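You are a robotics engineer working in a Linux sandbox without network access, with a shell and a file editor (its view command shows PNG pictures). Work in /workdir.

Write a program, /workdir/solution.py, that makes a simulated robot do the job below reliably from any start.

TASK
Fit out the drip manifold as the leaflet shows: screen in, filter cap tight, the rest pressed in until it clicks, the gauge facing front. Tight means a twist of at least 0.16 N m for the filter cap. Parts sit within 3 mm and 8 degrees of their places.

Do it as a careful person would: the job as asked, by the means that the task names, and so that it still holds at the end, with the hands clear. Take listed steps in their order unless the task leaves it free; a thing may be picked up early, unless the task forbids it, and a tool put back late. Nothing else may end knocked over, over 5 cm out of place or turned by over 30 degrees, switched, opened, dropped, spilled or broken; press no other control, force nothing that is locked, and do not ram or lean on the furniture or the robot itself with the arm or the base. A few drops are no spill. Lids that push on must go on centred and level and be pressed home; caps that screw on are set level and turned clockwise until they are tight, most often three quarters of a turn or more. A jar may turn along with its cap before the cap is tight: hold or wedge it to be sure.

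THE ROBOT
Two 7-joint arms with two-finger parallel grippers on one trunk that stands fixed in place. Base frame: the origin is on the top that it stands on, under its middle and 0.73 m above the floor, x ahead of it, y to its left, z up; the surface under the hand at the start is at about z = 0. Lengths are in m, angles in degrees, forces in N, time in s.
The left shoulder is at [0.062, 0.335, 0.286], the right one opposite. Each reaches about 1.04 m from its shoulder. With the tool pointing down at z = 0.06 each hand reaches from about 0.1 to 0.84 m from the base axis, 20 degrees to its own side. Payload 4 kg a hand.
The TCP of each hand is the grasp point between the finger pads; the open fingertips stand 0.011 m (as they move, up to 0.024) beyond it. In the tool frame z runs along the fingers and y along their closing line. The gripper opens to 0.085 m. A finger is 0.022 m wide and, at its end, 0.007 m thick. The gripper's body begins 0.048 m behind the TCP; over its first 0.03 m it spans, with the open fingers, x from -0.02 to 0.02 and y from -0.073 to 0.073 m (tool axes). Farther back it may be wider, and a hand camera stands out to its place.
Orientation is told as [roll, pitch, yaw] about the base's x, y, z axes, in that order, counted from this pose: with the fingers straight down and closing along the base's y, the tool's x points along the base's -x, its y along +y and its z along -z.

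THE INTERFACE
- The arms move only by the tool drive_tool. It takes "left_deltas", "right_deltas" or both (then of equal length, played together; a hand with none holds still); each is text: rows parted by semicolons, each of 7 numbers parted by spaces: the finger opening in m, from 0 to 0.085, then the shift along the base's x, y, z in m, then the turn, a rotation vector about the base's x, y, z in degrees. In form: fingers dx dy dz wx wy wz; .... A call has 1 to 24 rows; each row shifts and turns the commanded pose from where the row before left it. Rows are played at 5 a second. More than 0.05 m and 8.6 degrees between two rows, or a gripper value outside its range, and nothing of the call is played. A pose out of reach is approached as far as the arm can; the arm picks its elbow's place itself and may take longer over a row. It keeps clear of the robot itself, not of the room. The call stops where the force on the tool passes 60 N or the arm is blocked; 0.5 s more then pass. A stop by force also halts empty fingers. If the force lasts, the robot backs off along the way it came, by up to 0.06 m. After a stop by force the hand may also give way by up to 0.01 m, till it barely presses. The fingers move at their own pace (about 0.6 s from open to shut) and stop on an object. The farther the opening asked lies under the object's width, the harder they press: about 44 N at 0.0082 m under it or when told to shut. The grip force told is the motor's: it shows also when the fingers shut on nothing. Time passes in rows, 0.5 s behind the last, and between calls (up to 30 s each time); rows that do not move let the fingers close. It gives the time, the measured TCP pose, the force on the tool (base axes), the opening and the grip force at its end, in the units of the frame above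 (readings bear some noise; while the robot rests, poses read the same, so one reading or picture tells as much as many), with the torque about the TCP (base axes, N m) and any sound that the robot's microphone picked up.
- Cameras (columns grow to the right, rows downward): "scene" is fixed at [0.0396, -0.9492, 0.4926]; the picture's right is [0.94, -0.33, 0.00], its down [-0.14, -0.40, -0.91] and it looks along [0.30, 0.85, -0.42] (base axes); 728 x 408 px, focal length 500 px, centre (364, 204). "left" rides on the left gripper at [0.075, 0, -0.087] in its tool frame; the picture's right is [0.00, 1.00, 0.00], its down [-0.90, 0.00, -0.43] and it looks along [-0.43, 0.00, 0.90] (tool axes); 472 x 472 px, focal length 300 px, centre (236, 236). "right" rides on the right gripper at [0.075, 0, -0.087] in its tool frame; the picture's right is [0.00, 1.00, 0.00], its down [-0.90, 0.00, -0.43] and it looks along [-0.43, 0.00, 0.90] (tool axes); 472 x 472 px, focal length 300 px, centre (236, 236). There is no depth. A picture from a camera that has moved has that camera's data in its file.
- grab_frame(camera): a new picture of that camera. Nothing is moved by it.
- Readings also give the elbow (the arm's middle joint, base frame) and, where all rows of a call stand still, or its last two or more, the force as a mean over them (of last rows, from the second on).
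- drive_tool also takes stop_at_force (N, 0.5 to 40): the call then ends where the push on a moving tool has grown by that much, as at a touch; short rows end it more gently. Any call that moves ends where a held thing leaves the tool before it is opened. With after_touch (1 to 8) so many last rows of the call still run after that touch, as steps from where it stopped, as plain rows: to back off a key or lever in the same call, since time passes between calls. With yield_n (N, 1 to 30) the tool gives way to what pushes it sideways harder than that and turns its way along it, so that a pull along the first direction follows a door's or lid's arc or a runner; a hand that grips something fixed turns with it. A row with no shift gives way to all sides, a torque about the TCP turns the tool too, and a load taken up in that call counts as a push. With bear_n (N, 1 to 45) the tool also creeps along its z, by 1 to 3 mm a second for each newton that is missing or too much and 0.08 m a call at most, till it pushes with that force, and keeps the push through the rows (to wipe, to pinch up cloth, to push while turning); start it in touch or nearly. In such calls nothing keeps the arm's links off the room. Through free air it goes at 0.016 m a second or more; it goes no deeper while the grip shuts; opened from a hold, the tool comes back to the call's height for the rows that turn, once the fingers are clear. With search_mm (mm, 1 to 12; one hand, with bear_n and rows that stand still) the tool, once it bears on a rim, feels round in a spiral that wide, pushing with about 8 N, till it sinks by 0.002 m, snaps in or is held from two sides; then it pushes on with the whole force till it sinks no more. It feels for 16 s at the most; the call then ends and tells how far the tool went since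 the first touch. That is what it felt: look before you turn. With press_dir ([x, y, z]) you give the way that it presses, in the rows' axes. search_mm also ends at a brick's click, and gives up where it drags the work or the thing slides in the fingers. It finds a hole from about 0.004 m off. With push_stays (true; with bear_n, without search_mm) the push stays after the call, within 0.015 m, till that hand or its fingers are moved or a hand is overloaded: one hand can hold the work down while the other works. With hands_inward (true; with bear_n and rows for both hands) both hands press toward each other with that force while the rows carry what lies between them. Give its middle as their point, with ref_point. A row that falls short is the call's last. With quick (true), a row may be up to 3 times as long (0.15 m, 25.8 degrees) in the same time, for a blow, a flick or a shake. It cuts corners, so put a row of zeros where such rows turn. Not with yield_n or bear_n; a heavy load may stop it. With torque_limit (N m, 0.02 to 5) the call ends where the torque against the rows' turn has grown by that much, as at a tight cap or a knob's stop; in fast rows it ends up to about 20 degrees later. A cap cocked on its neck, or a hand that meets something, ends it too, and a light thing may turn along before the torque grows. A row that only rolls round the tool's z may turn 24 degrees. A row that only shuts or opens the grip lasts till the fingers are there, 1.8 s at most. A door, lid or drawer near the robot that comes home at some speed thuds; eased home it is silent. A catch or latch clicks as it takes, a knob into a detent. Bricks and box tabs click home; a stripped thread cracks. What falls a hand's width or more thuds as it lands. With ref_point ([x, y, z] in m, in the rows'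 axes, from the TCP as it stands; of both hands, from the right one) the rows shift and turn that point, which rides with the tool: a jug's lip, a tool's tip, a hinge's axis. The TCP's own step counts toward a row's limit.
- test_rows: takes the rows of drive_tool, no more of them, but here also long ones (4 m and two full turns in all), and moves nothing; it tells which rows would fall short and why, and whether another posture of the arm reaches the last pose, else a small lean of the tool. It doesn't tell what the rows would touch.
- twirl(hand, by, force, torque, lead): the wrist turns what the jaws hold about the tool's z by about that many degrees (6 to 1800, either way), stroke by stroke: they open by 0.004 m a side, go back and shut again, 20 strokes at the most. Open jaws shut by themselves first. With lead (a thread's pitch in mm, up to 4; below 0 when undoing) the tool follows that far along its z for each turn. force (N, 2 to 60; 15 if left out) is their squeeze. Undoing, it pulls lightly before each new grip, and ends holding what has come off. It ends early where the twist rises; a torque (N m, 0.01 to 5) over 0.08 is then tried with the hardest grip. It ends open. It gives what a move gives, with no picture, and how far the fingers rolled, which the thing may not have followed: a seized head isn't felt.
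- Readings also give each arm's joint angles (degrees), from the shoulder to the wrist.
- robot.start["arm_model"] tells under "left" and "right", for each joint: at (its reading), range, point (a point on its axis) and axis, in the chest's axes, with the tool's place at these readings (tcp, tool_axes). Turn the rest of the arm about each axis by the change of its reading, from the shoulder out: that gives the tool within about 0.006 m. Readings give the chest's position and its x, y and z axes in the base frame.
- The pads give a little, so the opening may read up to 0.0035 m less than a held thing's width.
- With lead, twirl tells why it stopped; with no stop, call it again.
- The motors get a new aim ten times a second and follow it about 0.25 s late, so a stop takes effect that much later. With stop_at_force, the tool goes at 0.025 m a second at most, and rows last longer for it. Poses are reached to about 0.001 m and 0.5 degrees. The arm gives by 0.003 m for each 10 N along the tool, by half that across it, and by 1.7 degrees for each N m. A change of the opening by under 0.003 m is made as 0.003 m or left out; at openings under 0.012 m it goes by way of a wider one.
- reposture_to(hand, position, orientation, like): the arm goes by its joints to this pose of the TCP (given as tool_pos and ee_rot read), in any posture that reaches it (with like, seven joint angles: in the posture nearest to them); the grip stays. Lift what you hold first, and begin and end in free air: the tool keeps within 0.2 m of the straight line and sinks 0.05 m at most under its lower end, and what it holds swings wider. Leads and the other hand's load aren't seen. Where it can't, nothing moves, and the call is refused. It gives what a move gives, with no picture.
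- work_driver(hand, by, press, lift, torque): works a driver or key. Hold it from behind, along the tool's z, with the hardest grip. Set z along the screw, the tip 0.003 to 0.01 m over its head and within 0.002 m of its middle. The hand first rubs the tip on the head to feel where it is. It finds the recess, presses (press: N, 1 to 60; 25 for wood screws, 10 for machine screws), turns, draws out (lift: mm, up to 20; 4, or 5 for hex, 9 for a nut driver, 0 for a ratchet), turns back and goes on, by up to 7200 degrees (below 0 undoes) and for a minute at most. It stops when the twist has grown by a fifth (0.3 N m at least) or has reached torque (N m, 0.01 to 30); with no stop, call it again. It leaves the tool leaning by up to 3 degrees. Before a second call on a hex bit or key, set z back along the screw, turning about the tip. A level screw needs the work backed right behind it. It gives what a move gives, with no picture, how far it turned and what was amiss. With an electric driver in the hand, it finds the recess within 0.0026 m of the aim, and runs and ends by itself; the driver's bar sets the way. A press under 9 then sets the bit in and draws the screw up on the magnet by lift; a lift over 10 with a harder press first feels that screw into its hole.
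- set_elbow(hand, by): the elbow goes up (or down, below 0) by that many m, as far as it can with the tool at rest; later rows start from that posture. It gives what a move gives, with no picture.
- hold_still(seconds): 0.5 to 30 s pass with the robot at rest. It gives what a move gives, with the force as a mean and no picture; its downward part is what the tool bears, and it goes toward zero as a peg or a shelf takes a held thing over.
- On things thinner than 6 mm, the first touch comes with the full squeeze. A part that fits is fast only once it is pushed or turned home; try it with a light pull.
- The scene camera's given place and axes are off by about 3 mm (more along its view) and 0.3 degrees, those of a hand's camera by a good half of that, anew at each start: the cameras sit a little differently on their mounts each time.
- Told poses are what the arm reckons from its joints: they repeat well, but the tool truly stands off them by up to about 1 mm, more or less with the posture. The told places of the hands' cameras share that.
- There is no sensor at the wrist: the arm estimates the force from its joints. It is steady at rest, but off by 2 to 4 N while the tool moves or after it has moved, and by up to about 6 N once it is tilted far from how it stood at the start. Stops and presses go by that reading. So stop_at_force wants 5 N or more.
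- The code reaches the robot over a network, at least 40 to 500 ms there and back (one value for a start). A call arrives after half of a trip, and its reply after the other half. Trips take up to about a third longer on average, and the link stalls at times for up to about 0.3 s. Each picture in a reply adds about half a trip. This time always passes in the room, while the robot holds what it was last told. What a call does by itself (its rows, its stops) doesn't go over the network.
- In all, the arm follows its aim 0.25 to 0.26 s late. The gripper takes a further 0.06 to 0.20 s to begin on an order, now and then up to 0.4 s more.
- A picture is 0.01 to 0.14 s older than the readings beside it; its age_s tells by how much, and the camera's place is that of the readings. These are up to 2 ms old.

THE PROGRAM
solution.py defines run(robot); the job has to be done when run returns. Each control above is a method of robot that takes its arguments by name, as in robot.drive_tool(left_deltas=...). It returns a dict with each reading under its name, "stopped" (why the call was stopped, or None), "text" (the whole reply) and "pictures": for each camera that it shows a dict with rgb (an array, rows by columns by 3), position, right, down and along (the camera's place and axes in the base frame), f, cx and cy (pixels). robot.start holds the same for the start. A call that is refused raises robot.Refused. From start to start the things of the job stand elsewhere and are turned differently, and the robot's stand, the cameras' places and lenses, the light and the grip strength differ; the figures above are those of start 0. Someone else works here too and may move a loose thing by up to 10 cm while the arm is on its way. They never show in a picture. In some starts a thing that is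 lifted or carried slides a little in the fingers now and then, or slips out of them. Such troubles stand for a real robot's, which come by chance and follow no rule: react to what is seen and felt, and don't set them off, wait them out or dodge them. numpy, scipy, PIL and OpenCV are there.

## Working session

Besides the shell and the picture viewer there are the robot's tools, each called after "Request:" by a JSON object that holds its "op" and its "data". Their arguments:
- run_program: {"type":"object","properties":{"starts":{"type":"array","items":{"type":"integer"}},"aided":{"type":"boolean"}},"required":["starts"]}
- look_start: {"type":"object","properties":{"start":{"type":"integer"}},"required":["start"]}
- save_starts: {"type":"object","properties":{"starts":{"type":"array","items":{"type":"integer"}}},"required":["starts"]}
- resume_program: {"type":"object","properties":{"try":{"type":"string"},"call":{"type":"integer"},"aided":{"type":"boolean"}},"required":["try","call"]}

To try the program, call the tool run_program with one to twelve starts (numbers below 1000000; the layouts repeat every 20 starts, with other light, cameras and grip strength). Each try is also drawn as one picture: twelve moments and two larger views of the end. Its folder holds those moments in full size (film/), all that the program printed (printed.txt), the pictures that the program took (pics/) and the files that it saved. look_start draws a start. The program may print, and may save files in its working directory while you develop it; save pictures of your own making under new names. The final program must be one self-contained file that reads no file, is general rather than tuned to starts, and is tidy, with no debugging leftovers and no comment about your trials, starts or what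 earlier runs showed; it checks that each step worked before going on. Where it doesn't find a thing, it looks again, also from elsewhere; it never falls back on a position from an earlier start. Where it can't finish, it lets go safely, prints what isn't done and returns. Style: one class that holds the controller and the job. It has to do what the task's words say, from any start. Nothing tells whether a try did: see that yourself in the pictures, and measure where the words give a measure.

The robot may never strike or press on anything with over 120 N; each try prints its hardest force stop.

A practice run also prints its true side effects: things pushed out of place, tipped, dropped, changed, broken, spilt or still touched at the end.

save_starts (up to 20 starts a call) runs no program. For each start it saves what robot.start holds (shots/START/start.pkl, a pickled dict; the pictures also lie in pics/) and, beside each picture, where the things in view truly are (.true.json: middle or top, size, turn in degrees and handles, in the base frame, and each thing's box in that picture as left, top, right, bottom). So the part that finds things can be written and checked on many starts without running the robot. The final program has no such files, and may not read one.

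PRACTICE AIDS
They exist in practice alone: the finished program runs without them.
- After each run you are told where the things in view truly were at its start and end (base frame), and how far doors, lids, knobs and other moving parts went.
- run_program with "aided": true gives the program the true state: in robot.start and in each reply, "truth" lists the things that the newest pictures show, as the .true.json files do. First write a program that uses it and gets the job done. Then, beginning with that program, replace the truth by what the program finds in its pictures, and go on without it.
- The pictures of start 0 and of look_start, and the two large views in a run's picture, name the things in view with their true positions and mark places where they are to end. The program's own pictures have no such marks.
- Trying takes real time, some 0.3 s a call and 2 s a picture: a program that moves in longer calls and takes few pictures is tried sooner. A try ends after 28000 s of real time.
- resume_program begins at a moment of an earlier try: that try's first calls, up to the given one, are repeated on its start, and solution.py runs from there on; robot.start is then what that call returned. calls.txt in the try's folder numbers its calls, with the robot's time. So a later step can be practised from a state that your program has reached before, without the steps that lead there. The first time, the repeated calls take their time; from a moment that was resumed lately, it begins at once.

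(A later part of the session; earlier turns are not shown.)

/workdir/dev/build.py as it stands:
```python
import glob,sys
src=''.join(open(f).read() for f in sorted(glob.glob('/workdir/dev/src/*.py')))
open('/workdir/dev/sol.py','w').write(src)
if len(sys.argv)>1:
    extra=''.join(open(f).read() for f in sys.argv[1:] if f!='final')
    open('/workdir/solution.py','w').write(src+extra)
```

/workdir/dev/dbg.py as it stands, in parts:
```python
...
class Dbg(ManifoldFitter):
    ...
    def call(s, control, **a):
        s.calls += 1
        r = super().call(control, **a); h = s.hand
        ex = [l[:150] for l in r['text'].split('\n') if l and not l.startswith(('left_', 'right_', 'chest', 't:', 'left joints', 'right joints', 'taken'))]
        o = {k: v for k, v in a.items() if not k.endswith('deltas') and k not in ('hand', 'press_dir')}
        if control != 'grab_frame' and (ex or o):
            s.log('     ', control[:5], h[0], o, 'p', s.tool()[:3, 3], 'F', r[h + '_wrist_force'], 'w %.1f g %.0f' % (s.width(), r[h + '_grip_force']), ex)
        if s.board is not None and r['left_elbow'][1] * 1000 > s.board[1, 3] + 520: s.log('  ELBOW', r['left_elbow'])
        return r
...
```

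Request:
{"op": "run_program", "data": {"starts": [5,3,12,2], "aided": true}}

```text
start 5: the program ran to its end; ended at 48 s after 19 calls; force stops 0; side effects: none; picture: runs/016_start5/film.png
truly, at the start (base frame, m): drip manifold middle [0.325, -0.07, 0.043], turned -90.0 degrees; filter screen middle [0.395, 0.28, 0.04], turned -90.0 degrees; filter cap middle [0.268, 0.281, 0.025], turned 127.0 degrees; valve handle middle [0.173, 0.293, 0.008], turned 133.0 degrees; pressure gauge middle [0.373, 0.238, 0.018], turned 138.0 degrees; blue dripper middle [0.425, -0.448, 0.019], turned -55.0 degrees; green dripper middle [0.196, -0.187, 0.011], turned 101.0 degrees; black stopper middle [0.476, -0.342, 0.017], turned -104.0 degrees; yellow dripper middle [0.166, -0.251, 0.009], turned 141.0 degrees; yellow dripper middle [0.465, -0.398, 0.019], turned -166.0 degrees; blue dripper middle [0.304, -0.365, 0.019], turned -93.0 degrees; green dripper middle [0.425, -0.34, 0.019], turned -28.0 degrees; black stopper middle [0.303, -0.418, 0.017], turned -100.0 degrees; manifold leaflet middle [0.648, -0.07, 0.138], turned -90.0 degrees; manifold work board middle [0.375, -0.07, 0.012], turned -90.0 degrees; blue cloth middle [0.289, -0.589, 0.017], its own corners [[0.275, -0.584, 0.001], [0.342, -0.605, 0.001], [0.406, -0.556, 0.001], [0.214, -0.534, 0.001]], 28% lying open
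truly, at the end (base frame, m): drip manifold middle [0.325, -0.07, 0.043], turned -90.0 degrees; filter screen middle [0.395, 0.28, 0.04], turned -90.0 degrees; filter cap middle [0.268, 0.281, 0.025], turned 127.0 degrees; valve handle middle [0.173, 0.293, 0.008], turned 133.0 degrees; pressure gauge middle [0.373, 0.238, 0.018], turned 138.0 degrees; blue dripper middle [0.425, -0.448, 0.019], turned -55.0 degrees; green dripper middle [0.196, -0.187, 0.011], turned 101.0 degrees; black stopper middle [0.476, -0.342, 0.017], turned -104.0 degrees; yellow dripper middle [0.166, -0.251, 0.009], turned 141.0 degrees; yellow dripper middle [0.465, -0.398, 0.019], turned -166.0 degrees; blue dripper middle [0.304, -0.365, 0.019], turned -93.0 degrees; green dripper middle [0.425, -0.34, 0.019], turned -28.0 degrees; black stopper middle [0.303, -0.418, 0.017], turned -100.0 degrees; blue cloth middle [0.289, -0.589, 0.017], its own corners [[0.275, -0.584, 0.001], [0.342, -0.605, 0.001], [0.406, -0.556, 0.001], [0.214, -0.534, 0.001]], 28% lying open
Setback: 'left_elbow'.
Setback: 'left_elbow'.
Setback: 'left_elbow'.
Not done: screen at (-78, 0), cap at (-78, 0), handle at (-140, 0), gauge at (-12, 0), yellow at (62, 35), blue at (100, 35), green at (138, 35), stopper at (176, 35), blue at (62, -35), green at (100, -35), stopper at (138, -35), yellow at (176, -35)

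start 3: the program ran to its end; ended at 38 s after 20 calls; force stops 0; side effects: none; picture: runs/016_start3/film.png
truly, at the start (base frame, m): drip manifold middle [0.311, 0.011, 0.041], turned 23.0 degrees; filter screen middle [0.407, 0.278, 0.04], turned 149.0 degrees; filter cap middle [0.285, 0.28, 0.025], turned -90.0 degrees; valve handle middle [0.206, 0.328, 0.017], turned -47.0 degrees; pressure gauge middle [0.395, 0.19, 0.045], turned -90.0 degrees; blue dripper middle [0.397, -0.289, 0.019], turned 34.0 degrees; green dripper middle [0.214, -0.217, 0.019], turned -133.0 degrees; black stopper middle [0.382, -0.326, 0.017], turned -174.0 degrees; yellow dripper middle [0.307, -0.406, 0.019], turned -157.0 degrees; yellow dripper middle [0.345, -0.275, 0.019], turned 86.0 degrees; blue dripper middle [0.249, -0.174, 0.019], turned -156.0 degrees; green dripper middle [0.486, -0.313, 0.019], turned 163.0 degrees; black stopper middle [0.292, -0.222, 0.017], turned 147.0 degrees; manifold leaflet middle [0.652, -0.045, 0.138], turned -90.0 degrees; manifold work board middle [0.375, -0.07, 0.012], turned -90.0 degrees; blue cloth middle [0.289, -0.589, 0.017], its own corners [[0.275, -0.584, 0.001], [0.342, -0.605, 0.001], [0.406, -0.556, 0.001], [0.214, -0.534, 0.001]], 28% lying open
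truly, at the end (base frame, m): drip manifold middle [0.311, 0.011, 0.041], turned 23.0 degrees; filter screen middle [0.407, 0.278, 0.04], turned 149.0 degrees; filter cap middle [0.285, 0.28, 0.025], turned -90.0 degrees; valve handle middle [0.206, 0.328, 0.017], turned -47.0 degrees; pressure gauge middle [0.395, 0.19, 0.045], turned -90.0 degrees; blue dripper middle [0.397, -0.289, 0.019], turned 34.0 degrees; green dripper middle [0.214, -0.217, 0.019], turned -133.0 degrees; black stopper middle [0.382, -0.326, 0.017], turned -174.0 degrees; yellow dripper middle [0.307, -0.406, 0.019], turned -157.0 degrees; yellow dripper middle [0.345, -0.275, 0.019], turned 86.0 degrees; blue dripper middle [0.249, -0.174, 0.019], turned -156.0 degrees; green dripper middle [0.486, -0.313, 0.019], turned 163.0 degrees; black stopper middle [0.292, -0.222, 0.017], turned 147.0 degrees; blue cloth middle [0.289, -0.589, 0.017], its own corners [[0.275, -0.584, 0.001], [0.342, -0.605, 0.001], [0.406, -0.556, 0.001], [0.214, -0.534, 0.001]], 28% lying open
Setback: 'left_elbow'.
Setback: 'left_elbow'.
Setback: 'left_elbow'.
Not done: screen at (-78, 0), cap at (-78, 0), handle at (-140, 0), gauge at (-12, 0), yellow at (62, 35), blue at (100, 35), green at (138, 35), stopper at (176, 35), blue at (62, -35), green at (100, -35), stopper at (138, -35), yellow at (176, -35)

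start 12: the program ran to its end; ended at 29 s after 19 calls; force stops 0; side effects: none; picture: runs/016_start12/film.png
truly, at the start (base frame, m): drip manifold middle [0.326, 0.047, 0.041], turned -15.0 degrees; filter screen middle [0.405, 0.412, 0.04], turned 76.0 degrees; valve handle middle [0.21, 0.288, 0.017], turned -88.0 degrees; pressure gauge middle [0.449, 0.287, 0.018], turned 163.0 degrees; blue dripper middle [0.431, -0.21, 0.018], turned 178.0 degrees; green dripper middle [0.299, -0.148, 0.018], turned -102.0 degrees; black stopper middle [0.465, -0.269, 0.017], turned -90.0 degrees; yellow dripper middle [0.308, -0.242, 0.018], turned 130.0 degrees; yellow dripper middle [0.313, -0.304, 0.018], turned 144.0 degrees; blue dripper middle [0.178, -0.329, 0.01], turned 162.0 degrees; green dripper middle [0.386, -0.239, 0.018], turned 139.0 degrees; black stopper middle [0.308, -0.187, 0.017], turned 129.0 degrees; manifold work board middle [0.375, 0.08, 0.012], turned -90.0 degrees; manifold leaflet middle [0.655, 0.061, 0.138], turned -89.0 degrees; blue cloth middle [0.289, -0.439, 0.017], its own corners [[0.275, -0.434, 0.001], [0.342, -0.455, 0.001], [0.406, -0.406, 0.001], [0.214, -0.384, 0.001]], 28% lying open
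truly, at the end (base frame, m): drip manifold middle [0.326, 0.047, 0.041], turned -15.0 degrees; filter screen middle [0.405, 0.412, 0.04], turned 76.0 degrees; filter cap middle [0.285, 0.43, 0.025], turned -90.0 degrees; valve handle middle [0.21, 0.288, 0.017], turned -88.0 degrees; pressure gauge middle [0.449, 0.287, 0.018], turned 163.0 degrees; blue dripper middle [0.431, -0.21, 0.018], turned 178.0 degrees; green dripper middle [0.299, -0.148, 0.018], turned -102.0 degrees; black stopper middle [0.465, -0.269, 0.017], turned -90.0 degrees; yellow dripper middle [0.308, -0.242, 0.018], turned 130.0 degrees; yellow dripper middle [0.313, -0.304, 0.018], turned 144.0 degrees; blue dripper middle [0.178, -0.329, 0.01], turned 162.0 degrees; green dripper middle [0.386, -0.239, 0.018], turned 139.0 degrees; black stopper middle [0.308, -0.187, 0.017], turned 129.0 degrees; blue cloth middle [0.289, -0.439, 0.017], its own corners [[0.275, -0.434, 0.001], [0.342, -0.455, 0.001], [0.406, -0.406, 0.001], [0.214, -0.384, 0.001]], 28% lying open; manifold work board middle [0.375, 0.08, 0.012], turned -90.0 degrees; manifold leaflet middle [0.655, 0.061, 0.138], turned -89.0 degrees
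Setback: 'left_elbow'.
Setback: 'left_elbow'.
Setback: 'left_elbow'.
Not done: screen at (-78, 0), cap at (-78, 0), handle at (-140, 0), gauge at (-12, 0), yellow at (62, 35), blue at (100, 35), green at (138, 35), stopper at (176, 35), blue at (62, -35), green at (100, -35), stopper at (138, -35), yellow at (176, -35)

start 2: the program ran to its end; ended at 51 s after 19 calls; force stops 0; side effects: none; picture: runs/016_start2/film.png
truly, at the start (base frame, m): drip manifold middle [0.325, 0.03, 0.043], turned -90.0 degrees; filter screen middle [0.395, 0.38, 0.04], turned -90.0 degrees; filter cap middle [0.267, 0.385, 0.025], turned 12.0 degrees; pressure gauge middle [0.395, 0.29, 0.045], turned -90.0 degrees; blue dripper middle [0.317, -0.216, 0.019], turned 41.0 degrees; green dripper middle [0.187, -0.058, 0.01], turned 139.0 degrees; black stopper middle [0.442, -0.258, 0.017], turned 89.0 degrees; yellow dripper middle [0.235, -0.052, 0.019], turned 31.0 degrees; yellow dripper middle [0.405, -0.369, 0.019], turned -10.0 degrees; blue dripper middle [0.214, -0.379, 0.019], turned -93.0 degrees; green dripper middle [0.438, -0.218, 0.019], turned 16.0 degrees; black stopper middle [0.314, -0.292, 0.017], turned 69.0 degrees; manifold leaflet middle [0.648, 0.03, 0.138], turned -90.0 degrees; manifold work board middle [0.375, 0.03, 0.012], turned -90.0 degrees; blue cloth middle [0.289, -0.489, 0.017], its own corners [[0.275, -0.484, 0.001], [0.342, -0.505, 0.001], [0.406, -0.456, 0.001], [0.214, -0.434, 0.001]], 28% lying open
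truly, at the end (base frame, m): drip manifold middle [0.325, 0.03, 0.043], turned -90.0 degrees; filter screen middle [0.395, 0.38, 0.04], turned -90.0 degrees; filter cap middle [0.267, 0.385, 0.025], turned 12.0 degrees; pressure gauge middle [0.395, 0.29, 0.045], turned -90.0 degrees; blue dripper middle [0.317, -0.216, 0.019], turned 41.0 degrees; green dripper middle [0.187, -0.058, 0.01], turned 139.0 degrees; black stopper middle [0.442, -0.258, 0.017], turned 89.0 degrees; yellow dripper middle [0.235, -0.052, 0.019], turned 31.0 degrees; yellow dripper middle [0.405, -0.369, 0.019], turned -10.0 degrees; blue dripper middle [0.214, -0.379, 0.019], turned -93.0 degrees; green dripper middle [0.438, -0.218, 0.019], turned 16.0 degrees; black stopper middle [0.314, -0.292, 0.017], turned 69.0 degrees; manifold work board middle [0.375, 0.03, 0.012], turned -90.0 degrees; blue cloth middle [0.289, -0.489, 0.017], its own corners [[0.275, -0.484, 0.001], [0.342, -0.505, 0.001], [0.406, -0.456, 0.001], [0.214, -0.434, 0.001]], 28% lying open; manifold leaflet middle [0.648, 0.03, 0.138], turned -90.0 degrees; chilli seed tin middle [0.1, -0.17, -0.145], turned -90.0 degrees
Setback: 'left_elbow'.
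Setback: 'left_elbow'.
Setback: 'left_elbow'.
Not done: screen at (-78, 0), cap at (-78, 0), handle at (-140, 0), gauge at (-12, 0), yellow at (62, 35), blue at (100, 35), green at (138, 35), stopper at (176, 35), blue at (62, -35), green at (100, -35), stopper at (138, -35), yellow at (176, -35)
```

```bash
cd /workdir; sed -i "s/r\['left_elbow'\]/s.state['left_elbow']/g" dev/dbg.py; python3 dev/build.py dev/dbg.py; for s in 5 3 12 2; do cut -c1-200 runs/016_start$s/log.txt | head -4; done; python3 -m pyflakes solution.py 2>&1 | head
```

```text
   2    20       repos r {'position': [np.float64(0.45), np.float64(-0.33), np.float64(0.3)], 'orientation': [0, 0, 0], 'like': [np.float64(0.0), np.float64(12.099786579616127), 0, np.float64(94.13104
  10    35   SETBACK ['    v = super().picture(); s.n += 1', '  File "solution.py", line 881, in picture', "    shot = self.call('grab_frame', camera=hand)['pictures'][hand]", '           ~~~~~~~~~^^^
  12    38       set_e r {'by': 0.3} p [ 349.8 -156.6  199.2] F [-0.1, 0.2, -1.0] w 85.3 g 0 ['right hand out of reach, approached as far as the arm can: row 1']
  14    43   SETBACK ['    v = super().picture(); s.n += 1', '  File "solution.py", line 881, in picture', "    shot = self.call('grab_frame', camera=hand)['pictures'][hand]", '           ~~~~~~~~~^^^
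   2     6       set_e r {'by': 0.3} p [ 493.2 -344.8  289. ] F [-0.6, -1.0, -0.1] w 85.3 g 0 ['right hand out of reach, approached as far as the arm can: row 1']
  10    21   SETBACK ['    v = super().picture(); s.n += 1', '  File "solution.py", line 881, in picture', "    shot = self.call('grab_frame', camera=hand)['pictures'][hand]", '           ~~~~~~~~~^^^
  12    25       set_e r {'by': 0.3} p [403.5  50.1 200.3] F [1.1, -1.0, 0.6] w 85.3 g 0 ['right hand out of reach, approached as far as the arm can: row 1']
  14    30   SETBACK ['    v = super().picture(); s.n += 1', '  File "solution.py", line 881, in picture', "    shot = self.call('grab_frame', camera=hand)['pictures'][hand]", '           ~~~~~~~~~^^^
   2     5       set_e r {'by': 0.3} p [ 481.8 -251.9  338.9] F [0.8, 0.2, -0.3] w 85.3 g 0 ['right hand out of reach, approached as far as the arm can: row 1']
  10    17   SETBACK ['    v = super().picture(); s.n += 1', '  File "solution.py", line 881, in picture', "    shot = self.call('grab_frame', camera=hand)['pictures'][hand]", '           ~~~~~~~~~^^^
  12    20       set_e r {'by': 0.3} p [423.1  24.2 199.7] F [2.0, -0.5, 0.2] w 85.3 g 0 ['right hand out of reach, approached as far as the arm can: row 1']
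  14    25   SETBACK ['    v = super().picture(); s.n += 1', '  File "solution.py", line 881, in picture', "    shot = self.call('grab_frame', camera=hand)['pictures'][hand]", '           ~~~~~~~~~^^^
   2    20       repos r {'position': [np.float64(0.45), np.float64(-0.33), np.float64(0.3)], 'orientation': [0, 0, 0], 'like': [np.float64(0.0), np.float64(12.099786579616127), 0, np.float64(94.13104
  10    36   SETBACK ['    v = super().picture(); s.n += 1', '  File "solution.py", line 881, in picture', "    shot = self.call('grab_frame', camera=hand)['pictures'][hand]", '           ~~~~~~~~~^^^
  12    42       set_e r {'by': 0.3} p [324.3 -70.3 199. ] F [-0.6, -0.3, 0.9] w 85.2 g 0 ['right hand out of reach, approached as far as the arm can: row 1']
  14    45   SETBACK ['    v = super().picture(); s.n += 1', '  File "solution.py", line 881, in picture', "    shot = self.call('grab_frame', camera=hand)['pictures'][hand]", '           ~~~~~~~~~^^^
python3.13: No module named pyflakes
```

Request:
{"op": "run_program", "data": {"starts": [5,3,12,2], "aided": true}}

```text
start 5: the program ran to its end; ended at 1736 s after 800 calls; force stops 0; side effects: none; picture: runs/017_start5/film.png
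truly, at the start (base frame, m): drip manifold middle [0.325, -0.07, 0.043], turned -90.0 degrees; filter screen middle [0.395, 0.28, 0.04], turned -90.0 degrees; filter cap middle [0.268, 0.281, 0.025], turned 127.0 degrees; valve handle middle [0.173, 0.293, 0.008], turned 133.0 degrees; pressure gauge middle [0.373, 0.238, 0.018], turned 138.0 degrees; blue dripper middle [0.425, -0.448, 0.019], turned -55.0 degrees; green dripper middle [0.196, -0.187, 0.011], turned 101.0 degrees; black stopper middle [0.476, -0.342, 0.017], turned -104.0 degrees; yellow dripper middle [0.166, -0.251, 0.009], turned 141.0 degrees; yellow dripper middle [0.465, -0.398, 0.019], turned -166.0 degrees; blue dripper middle [0.304, -0.365, 0.019], turned -93.0 degrees; green dripper middle [0.425, -0.34, 0.019], turned -28.0 degrees; black stopper middle [0.303, -0.418, 0.017], turned -100.0 degrees; manifold leaflet middle [0.648, -0.07, 0.138], turned -90.0 degrees; manifold work board middle [0.375, -0.07, 0.012], turned -90.0 degrees; blue cloth middle [0.289, -0.589, 0.017], its own corners [[0.275, -0.584, 0.001], [0.342, -0.605, 0.001], [0.406, -0.556, 0.001], [0.214, -0.534, 0.001]], 28% lying open
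truly, at the end (base frame, m): drip manifold middle [0.325, -0.07, 0.043], turned -90.0 degrees; filter cap middle [0.325, 0.008, 0.083], turned 7.0 degrees; pressure gauge middle [0.325, -0.058, 0.088], turned -90.0 degrees; blue dripper middle [0.36, -0.17, 0.074], turned -151.0 degrees; green dripper middle [0.36, -0.208, 0.074], turned -1.0 degrees; black stopper middle [0.29, -0.208, 0.07], turned -90.0 degrees; yellow dripper middle [0.36, -0.132, 0.074], turned 137.0 degrees; yellow dripper middle [0.29, -0.246, 0.074], turned 31.0 degrees; blue dripper middle [0.553, -0.069, 0.013], turned -180.0 degrees; green dripper middle [0.29, -0.17, 0.074], turned -90.0 degrees; black stopper middle [0.36, -0.246, 0.07], turned -74.0 degrees; manifold work board middle [0.375, -0.07, 0.012], turned -90.0 degrees; blue cloth middle [0.289, -0.589, 0.017], its own corners [[0.275, -0.584, 0.001], [0.342, -0.605, 0.001], [0.406, -0.556, 0.001], [0.214, -0.534, 0.001]], 28% lying open; manifold leaflet middle [0.648, -0.07, 0.138], turned -90.0 degrees
Setback: the gauge is no longer where it was.
Setback: the blue slipped out of the fingers.
Setback: no loose blue is seen.
Setback: no loose blue is seen.
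Setback: no loose blue is seen.
Setback: no loose blue is seen.
Setback: no loose blue is seen.
Setback: no loose blue is seen.
Setback: no loose blue is seen.
Setback: no loose blue is seen.
Setback: no loose blue is seen.
Setback: no loose blue is seen.
Setback: no loose blue is seen.
Setback: no loose blue is seen.
Setback: no loose blue is seen.
Not done: blue at (62, -35)

start 3: the program ran to its end; ended at 1861 s after 813 calls; force stops 0; side effects: none; picture: runs/017_start3/film.png
truly, at the start (base frame, m): drip manifold middle [0.311, 0.011, 0.041], turned 23.0 degrees; filter screen middle [0.407, 0.278, 0.04], turned 149.0 degrees; filter cap middle [0.285, 0.28, 0.025], turned -90.0 degrees; valve handle middle [0.206, 0.328, 0.017], turned -47.0 degrees; pressure gauge middle [0.395, 0.19, 0.045], turned -90.0 degrees; blue dripper middle [0.397, -0.289, 0.019], turned 34.0 degrees; green dripper middle [0.214, -0.217, 0.019], turned -133.0 degrees; black stopper middle [0.382, -0.326, 0.017], turned -174.0 degrees; yellow dripper middle [0.307, -0.406, 0.019], turned -157.0 degrees; yellow dripper middle [0.345, -0.275, 0.019], turned 86.0 degrees; blue dripper middle [0.249, -0.174, 0.019], turned -156.0 degrees; green dripper middle [0.486, -0.313, 0.019], turned 163.0 degrees; black stopper middle [0.292, -0.222, 0.017], turned 147.0 degrees; manifold leaflet middle [0.652, -0.045, 0.138], turned -90.0 degrees; manifold work board middle [0.375, -0.07, 0.012], turned -90.0 degrees; blue cloth middle [0.289, -0.589, 0.017], its own corners [[0.275, -0.584, 0.001], [0.342, -0.605, 0.001], [0.406, -0.556, 0.001], [0.214, -0.534, 0.001]], 28% lying open
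truly, at the end (base frame, m): drip manifold middle [0.311, 0.011, 0.041], turned 23.0 degrees; filter cap middle [0.238, -0.019, 0.081], turned 24.0 degrees; valve handle middle [0.181, -0.043, 0.07], turned -157.0 degrees; pressure gauge middle [0.299, 0.006, 0.086], turned 23.0 degrees; blue dripper middle [0.389, 0.082, 0.073], turned 141.0 degrees; black stopper middle [0.451, 0.032, 0.07], turned -67.0 degrees; yellow dripper middle [0.354, 0.067, 0.073], turned 7.0 degrees; yellow dripper middle [0.486, 0.047, 0.075], turned 173.0 degrees; blue dripper middle [0.381, 0.003, 0.073], turned -37.0 degrees; green dripper middle [0.424, 0.097, 0.074], turned -157.0 degrees; black stopper middle [0.459, 0.112, 0.07], turned -36.0 degrees; manifold leaflet middle [0.652, -0.045, 0.138], turned -90.0 degrees; manifold work board middle [0.375, -0.07, 0.012], turned -90.0 degrees; blue cloth middle [0.289, -0.589, 0.017], its own corners [[0.275, -0.584, 0.001], [0.342, -0.605, 0.001], [0.406, -0.556, 0.001], [0.214, -0.534, 0.001]], 28% lying open
Setback: the blue was not gripped as planned.
Setback: no loose green is seen.
Setback: no loose green is seen.
Setback: no loose green is seen.
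Setback: no loose green is seen.
Setback: no loose green is seen.
Setback: no loose green is seen.
Setback: no loose green is seen.
Setback: no loose green is seen.
Setback: no loose green is seen.
Setback: no loose green is seen.
Setback: no loose green is seen.
Setback: no loose green is seen.
Setback: no loose green is seen.
Setback: no loose green is seen.
Not done: green at (100, -35)

start 12: the program ran to its end; ended at 911 s after 433 calls; force stops 0; side effects: none; picture: runs/017_start12/film.png
truly, at the start (base frame, m): drip manifold middle [0.326, 0.047, 0.041], turned -15.0 degrees; filter screen middle [0.405, 0.412, 0.04], turned 76.0 degrees; valve handle middle [0.21, 0.288, 0.017], turned -88.0 degrees; pressure gauge middle [0.449, 0.287, 0.018], turned 163.0 degrees; blue dripper middle [0.431, -0.21, 0.018], turned 178.0 degrees; green dripper middle [0.299, -0.148, 0.018], turned -102.0 degrees; black stopper middle [0.465, -0.269, 0.017], turned -90.0 degrees; yellow dripper middle [0.308, -0.242, 0.018], turned 130.0 degrees; yellow dripper middle [0.313, -0.304, 0.018], turned 144.0 degrees; blue dripper middle [0.178, -0.329, 0.01], turned 162.0 degrees; green dripper middle [0.386, -0.239, 0.018], turned 139.0 degrees; black stopper middle [0.308, -0.187, 0.017], turned 129.0 degrees; manifold work board middle [0.375, 0.08, 0.012], turned -90.0 degrees; manifold leaflet middle [0.655, 0.061, 0.138], turned -89.0 degrees; blue cloth middle [0.289, -0.439, 0.017], its own corners [[0.275, -0.434, 0.001], [0.342, -0.455, 0.001], [0.406, -0.406, 0.001], [0.214, -0.384, 0.001]], 28% lying open
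truly, at the end (base frame, m): drip manifold middle [0.327, 0.047, 0.041], turned -15.0 degrees; filter cap middle [0.251, 0.067, 0.081], turned -22.0 degrees; pressure gauge middle [0.315, 0.05, 0.086], turned -15.0 degrees; blue dripper middle [0.432, 0.055, 0.074], turned 44.0 degrees; green dripper middle [0.469, 0.046, 0.074], turned 45.0 degrees; black stopper middle [0.505, 0.036, 0.07], turned -91.0 degrees; yellow dripper middle [0.395, 0.065, 0.073], turned 30.0 degrees; yellow dripper middle [0.488, -0.032, 0.074], turned -135.0 degrees; blue dripper middle [0.377, -0.003, 0.073], turned 100.0 degrees; green dripper middle [0.414, -0.012, 0.074], turned 60.0 degrees; black stopper middle [0.451, -0.022, 0.069], turned 74.0 degrees; manifold leaflet middle [0.655, 0.061, 0.138], turned -89.0 degrees; manifold work board middle [0.375, 0.08, 0.012], turned -90.0 degrees; blue cloth middle [0.289, -0.439, 0.017], its own corners [[0.275, -0.434, 0.001], [0.342, -0.455, 0.001], [0.406, -0.406, 0.001], [0.214, -0.384, 0.001]], 28% lying open
The manifold is fitted out.

start 2: the program ran to its end; ended at 1168 s after 505 calls; force stops 0; side effects: none; picture: runs/017_start2/film.png
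truly, at the start (base frame, m): drip manifold middle [0.325, 0.03, 0.043], turned -90.0 degrees; filter screen middle [0.395, 0.38, 0.04], turned -90.0 degrees; filter cap middle [0.267, 0.385, 0.025], turned 12.0 degrees; pressure gauge middle [0.395, 0.29, 0.045], turned -90.0 degrees; blue dripper middle [0.317, -0.216, 0.019], turned 41.0 degrees; green dripper middle [0.187, -0.058, 0.01], turned 139.0 degrees; black stopper middle [0.442, -0.258, 0.017], turned 89.0 degrees; yellow dripper middle [0.235, -0.052, 0.019], turned 31.0 degrees; yellow dripper middle [0.405, -0.369, 0.019], turned -10.0 degrees; blue dripper middle [0.214, -0.379, 0.019], turned -93.0 degrees; green dripper middle [0.438, -0.218, 0.019], turned 16.0 degrees; black stopper middle [0.314, -0.292, 0.017], turned 69.0 degrees; manifold leaflet middle [0.648, 0.03, 0.138], turned -90.0 degrees; manifold work board middle [0.375, 0.03, 0.012], turned -90.0 degrees; blue cloth middle [0.289, -0.489, 0.017], its own corners [[0.275, -0.484, 0.001], [0.342, -0.505, 0.001], [0.406, -0.456, 0.001], [0.214, -0.434, 0.001]], 28% lying open
truly, at the end (base frame, m): drip manifold middle [0.325, 0.03, 0.043], turned -90.0 degrees; filter cap middle [0.326, 0.108, 0.083], turned 31.0 degrees; valve handle middle [0.326, 0.17, 0.073], turned -90.0 degrees; pressure gauge middle [0.325, 0.042, 0.088], turned -90.0 degrees; blue dripper middle [0.302, -0.259, 0.018], turned -42.0 degrees; green dripper middle [0.29, -0.07, 0.074], turned 177.0 degrees; black stopper middle [0.36, -0.146, 0.07], turned -15.0 degrees; yellow dripper middle [0.36, -0.032, 0.074], turned 135.0 degrees; yellow dripper middle [0.29, -0.146, 0.074], turned 31.0 degrees; blue dripper middle [0.36, -0.07, 0.074], turned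 135.0 degrees; green dripper middle [0.36, -0.108, 0.074], turned 75.0 degrees; black stopper middle [0.29, -0.108, 0.07], turned -5.0 degrees; manifold work board middle [0.375, 0.03, 0.012], turned -90.0 degrees; blue cloth middle [0.289, -0.489, 0.017], its own corners [[0.275, -0.484, 0.001], [0.342, -0.505, 0.001], [0.406, -0.456, 0.001], [0.214, -0.434, 0.001]], 28% lying open; chilli seed tin middle [0.1, -0.17, -0.145], turned -90.0 degrees; bean seed carton middle [0.1, -0.25, -0.145], turned -90.0 degrees
Setback: the handle is no longer where it was.
Setback: the green slipped out of the fingers.
Setback: the blue cannot be grasped where it is.
Setback: the blue cannot be grasped where it is.
Setback: the blue cannot be grasped where it is.
Setback: the blue cannot be grasped where it is.
Setback: the blue cannot be grasped where it is.
Setback: the blue cannot be grasped where it is.
Setback: the blue cannot be grasped where it is.
Setback: the blue cannot be grasped where it is.
Setback: the blue cannot be grasped where it is.
Setback: the blue cannot be grasped where it is.
Setback: the blue cannot be grasped where it is.
Setback: the blue cannot be grasped where it is.
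Setback: the blue cannot be grasped where it is.
Setback: the blue cannot be grasped where it is.
Not done: blue at (62, -35)
```

```bash
cd /workdir; ls; ls dev dev/src runs; wc -l dev/src/*.py
```

```text
dev
pics
runs
shots
solution.py
start0
tmp
dev:
ba0.py
base0.py
base1.py
build.py
core0.py
dbg.py
dv.py
ed.py
fit0.py
g_board.py
g_man.py
g_parts.py
gba.py
kin.py
lg.sh
mont.py
ortho.py
sol.py
src

dev/src:
a_geometry.py
b_models.py
c_arm.py
d_vision.py
e_plan.py
f_job.py

runs:
002_start16
003_start16
004_start12
005_start12
006_start16
007_start16
008_start16
009_start16
010_start0
010_start16
010_start6
011_start16
012_start100
012_start101
012_start103
012_start105
012_start111
012_start112
012_start113
012_start117
013_start16
014_start16
014_start8
015_start8
016_start12
016_start2
016_start3
016_start5
017_start12
017_start2
017_start3
017_start5
  107 dev/src/a_geometry.py
   93 dev/src/b_models.py
   67 dev/src/c_arm.py
  335 dev/src/d_vision.py
  112 dev/src/e_plan.py
  579 dev/src/f_job.py
 1293 total
```

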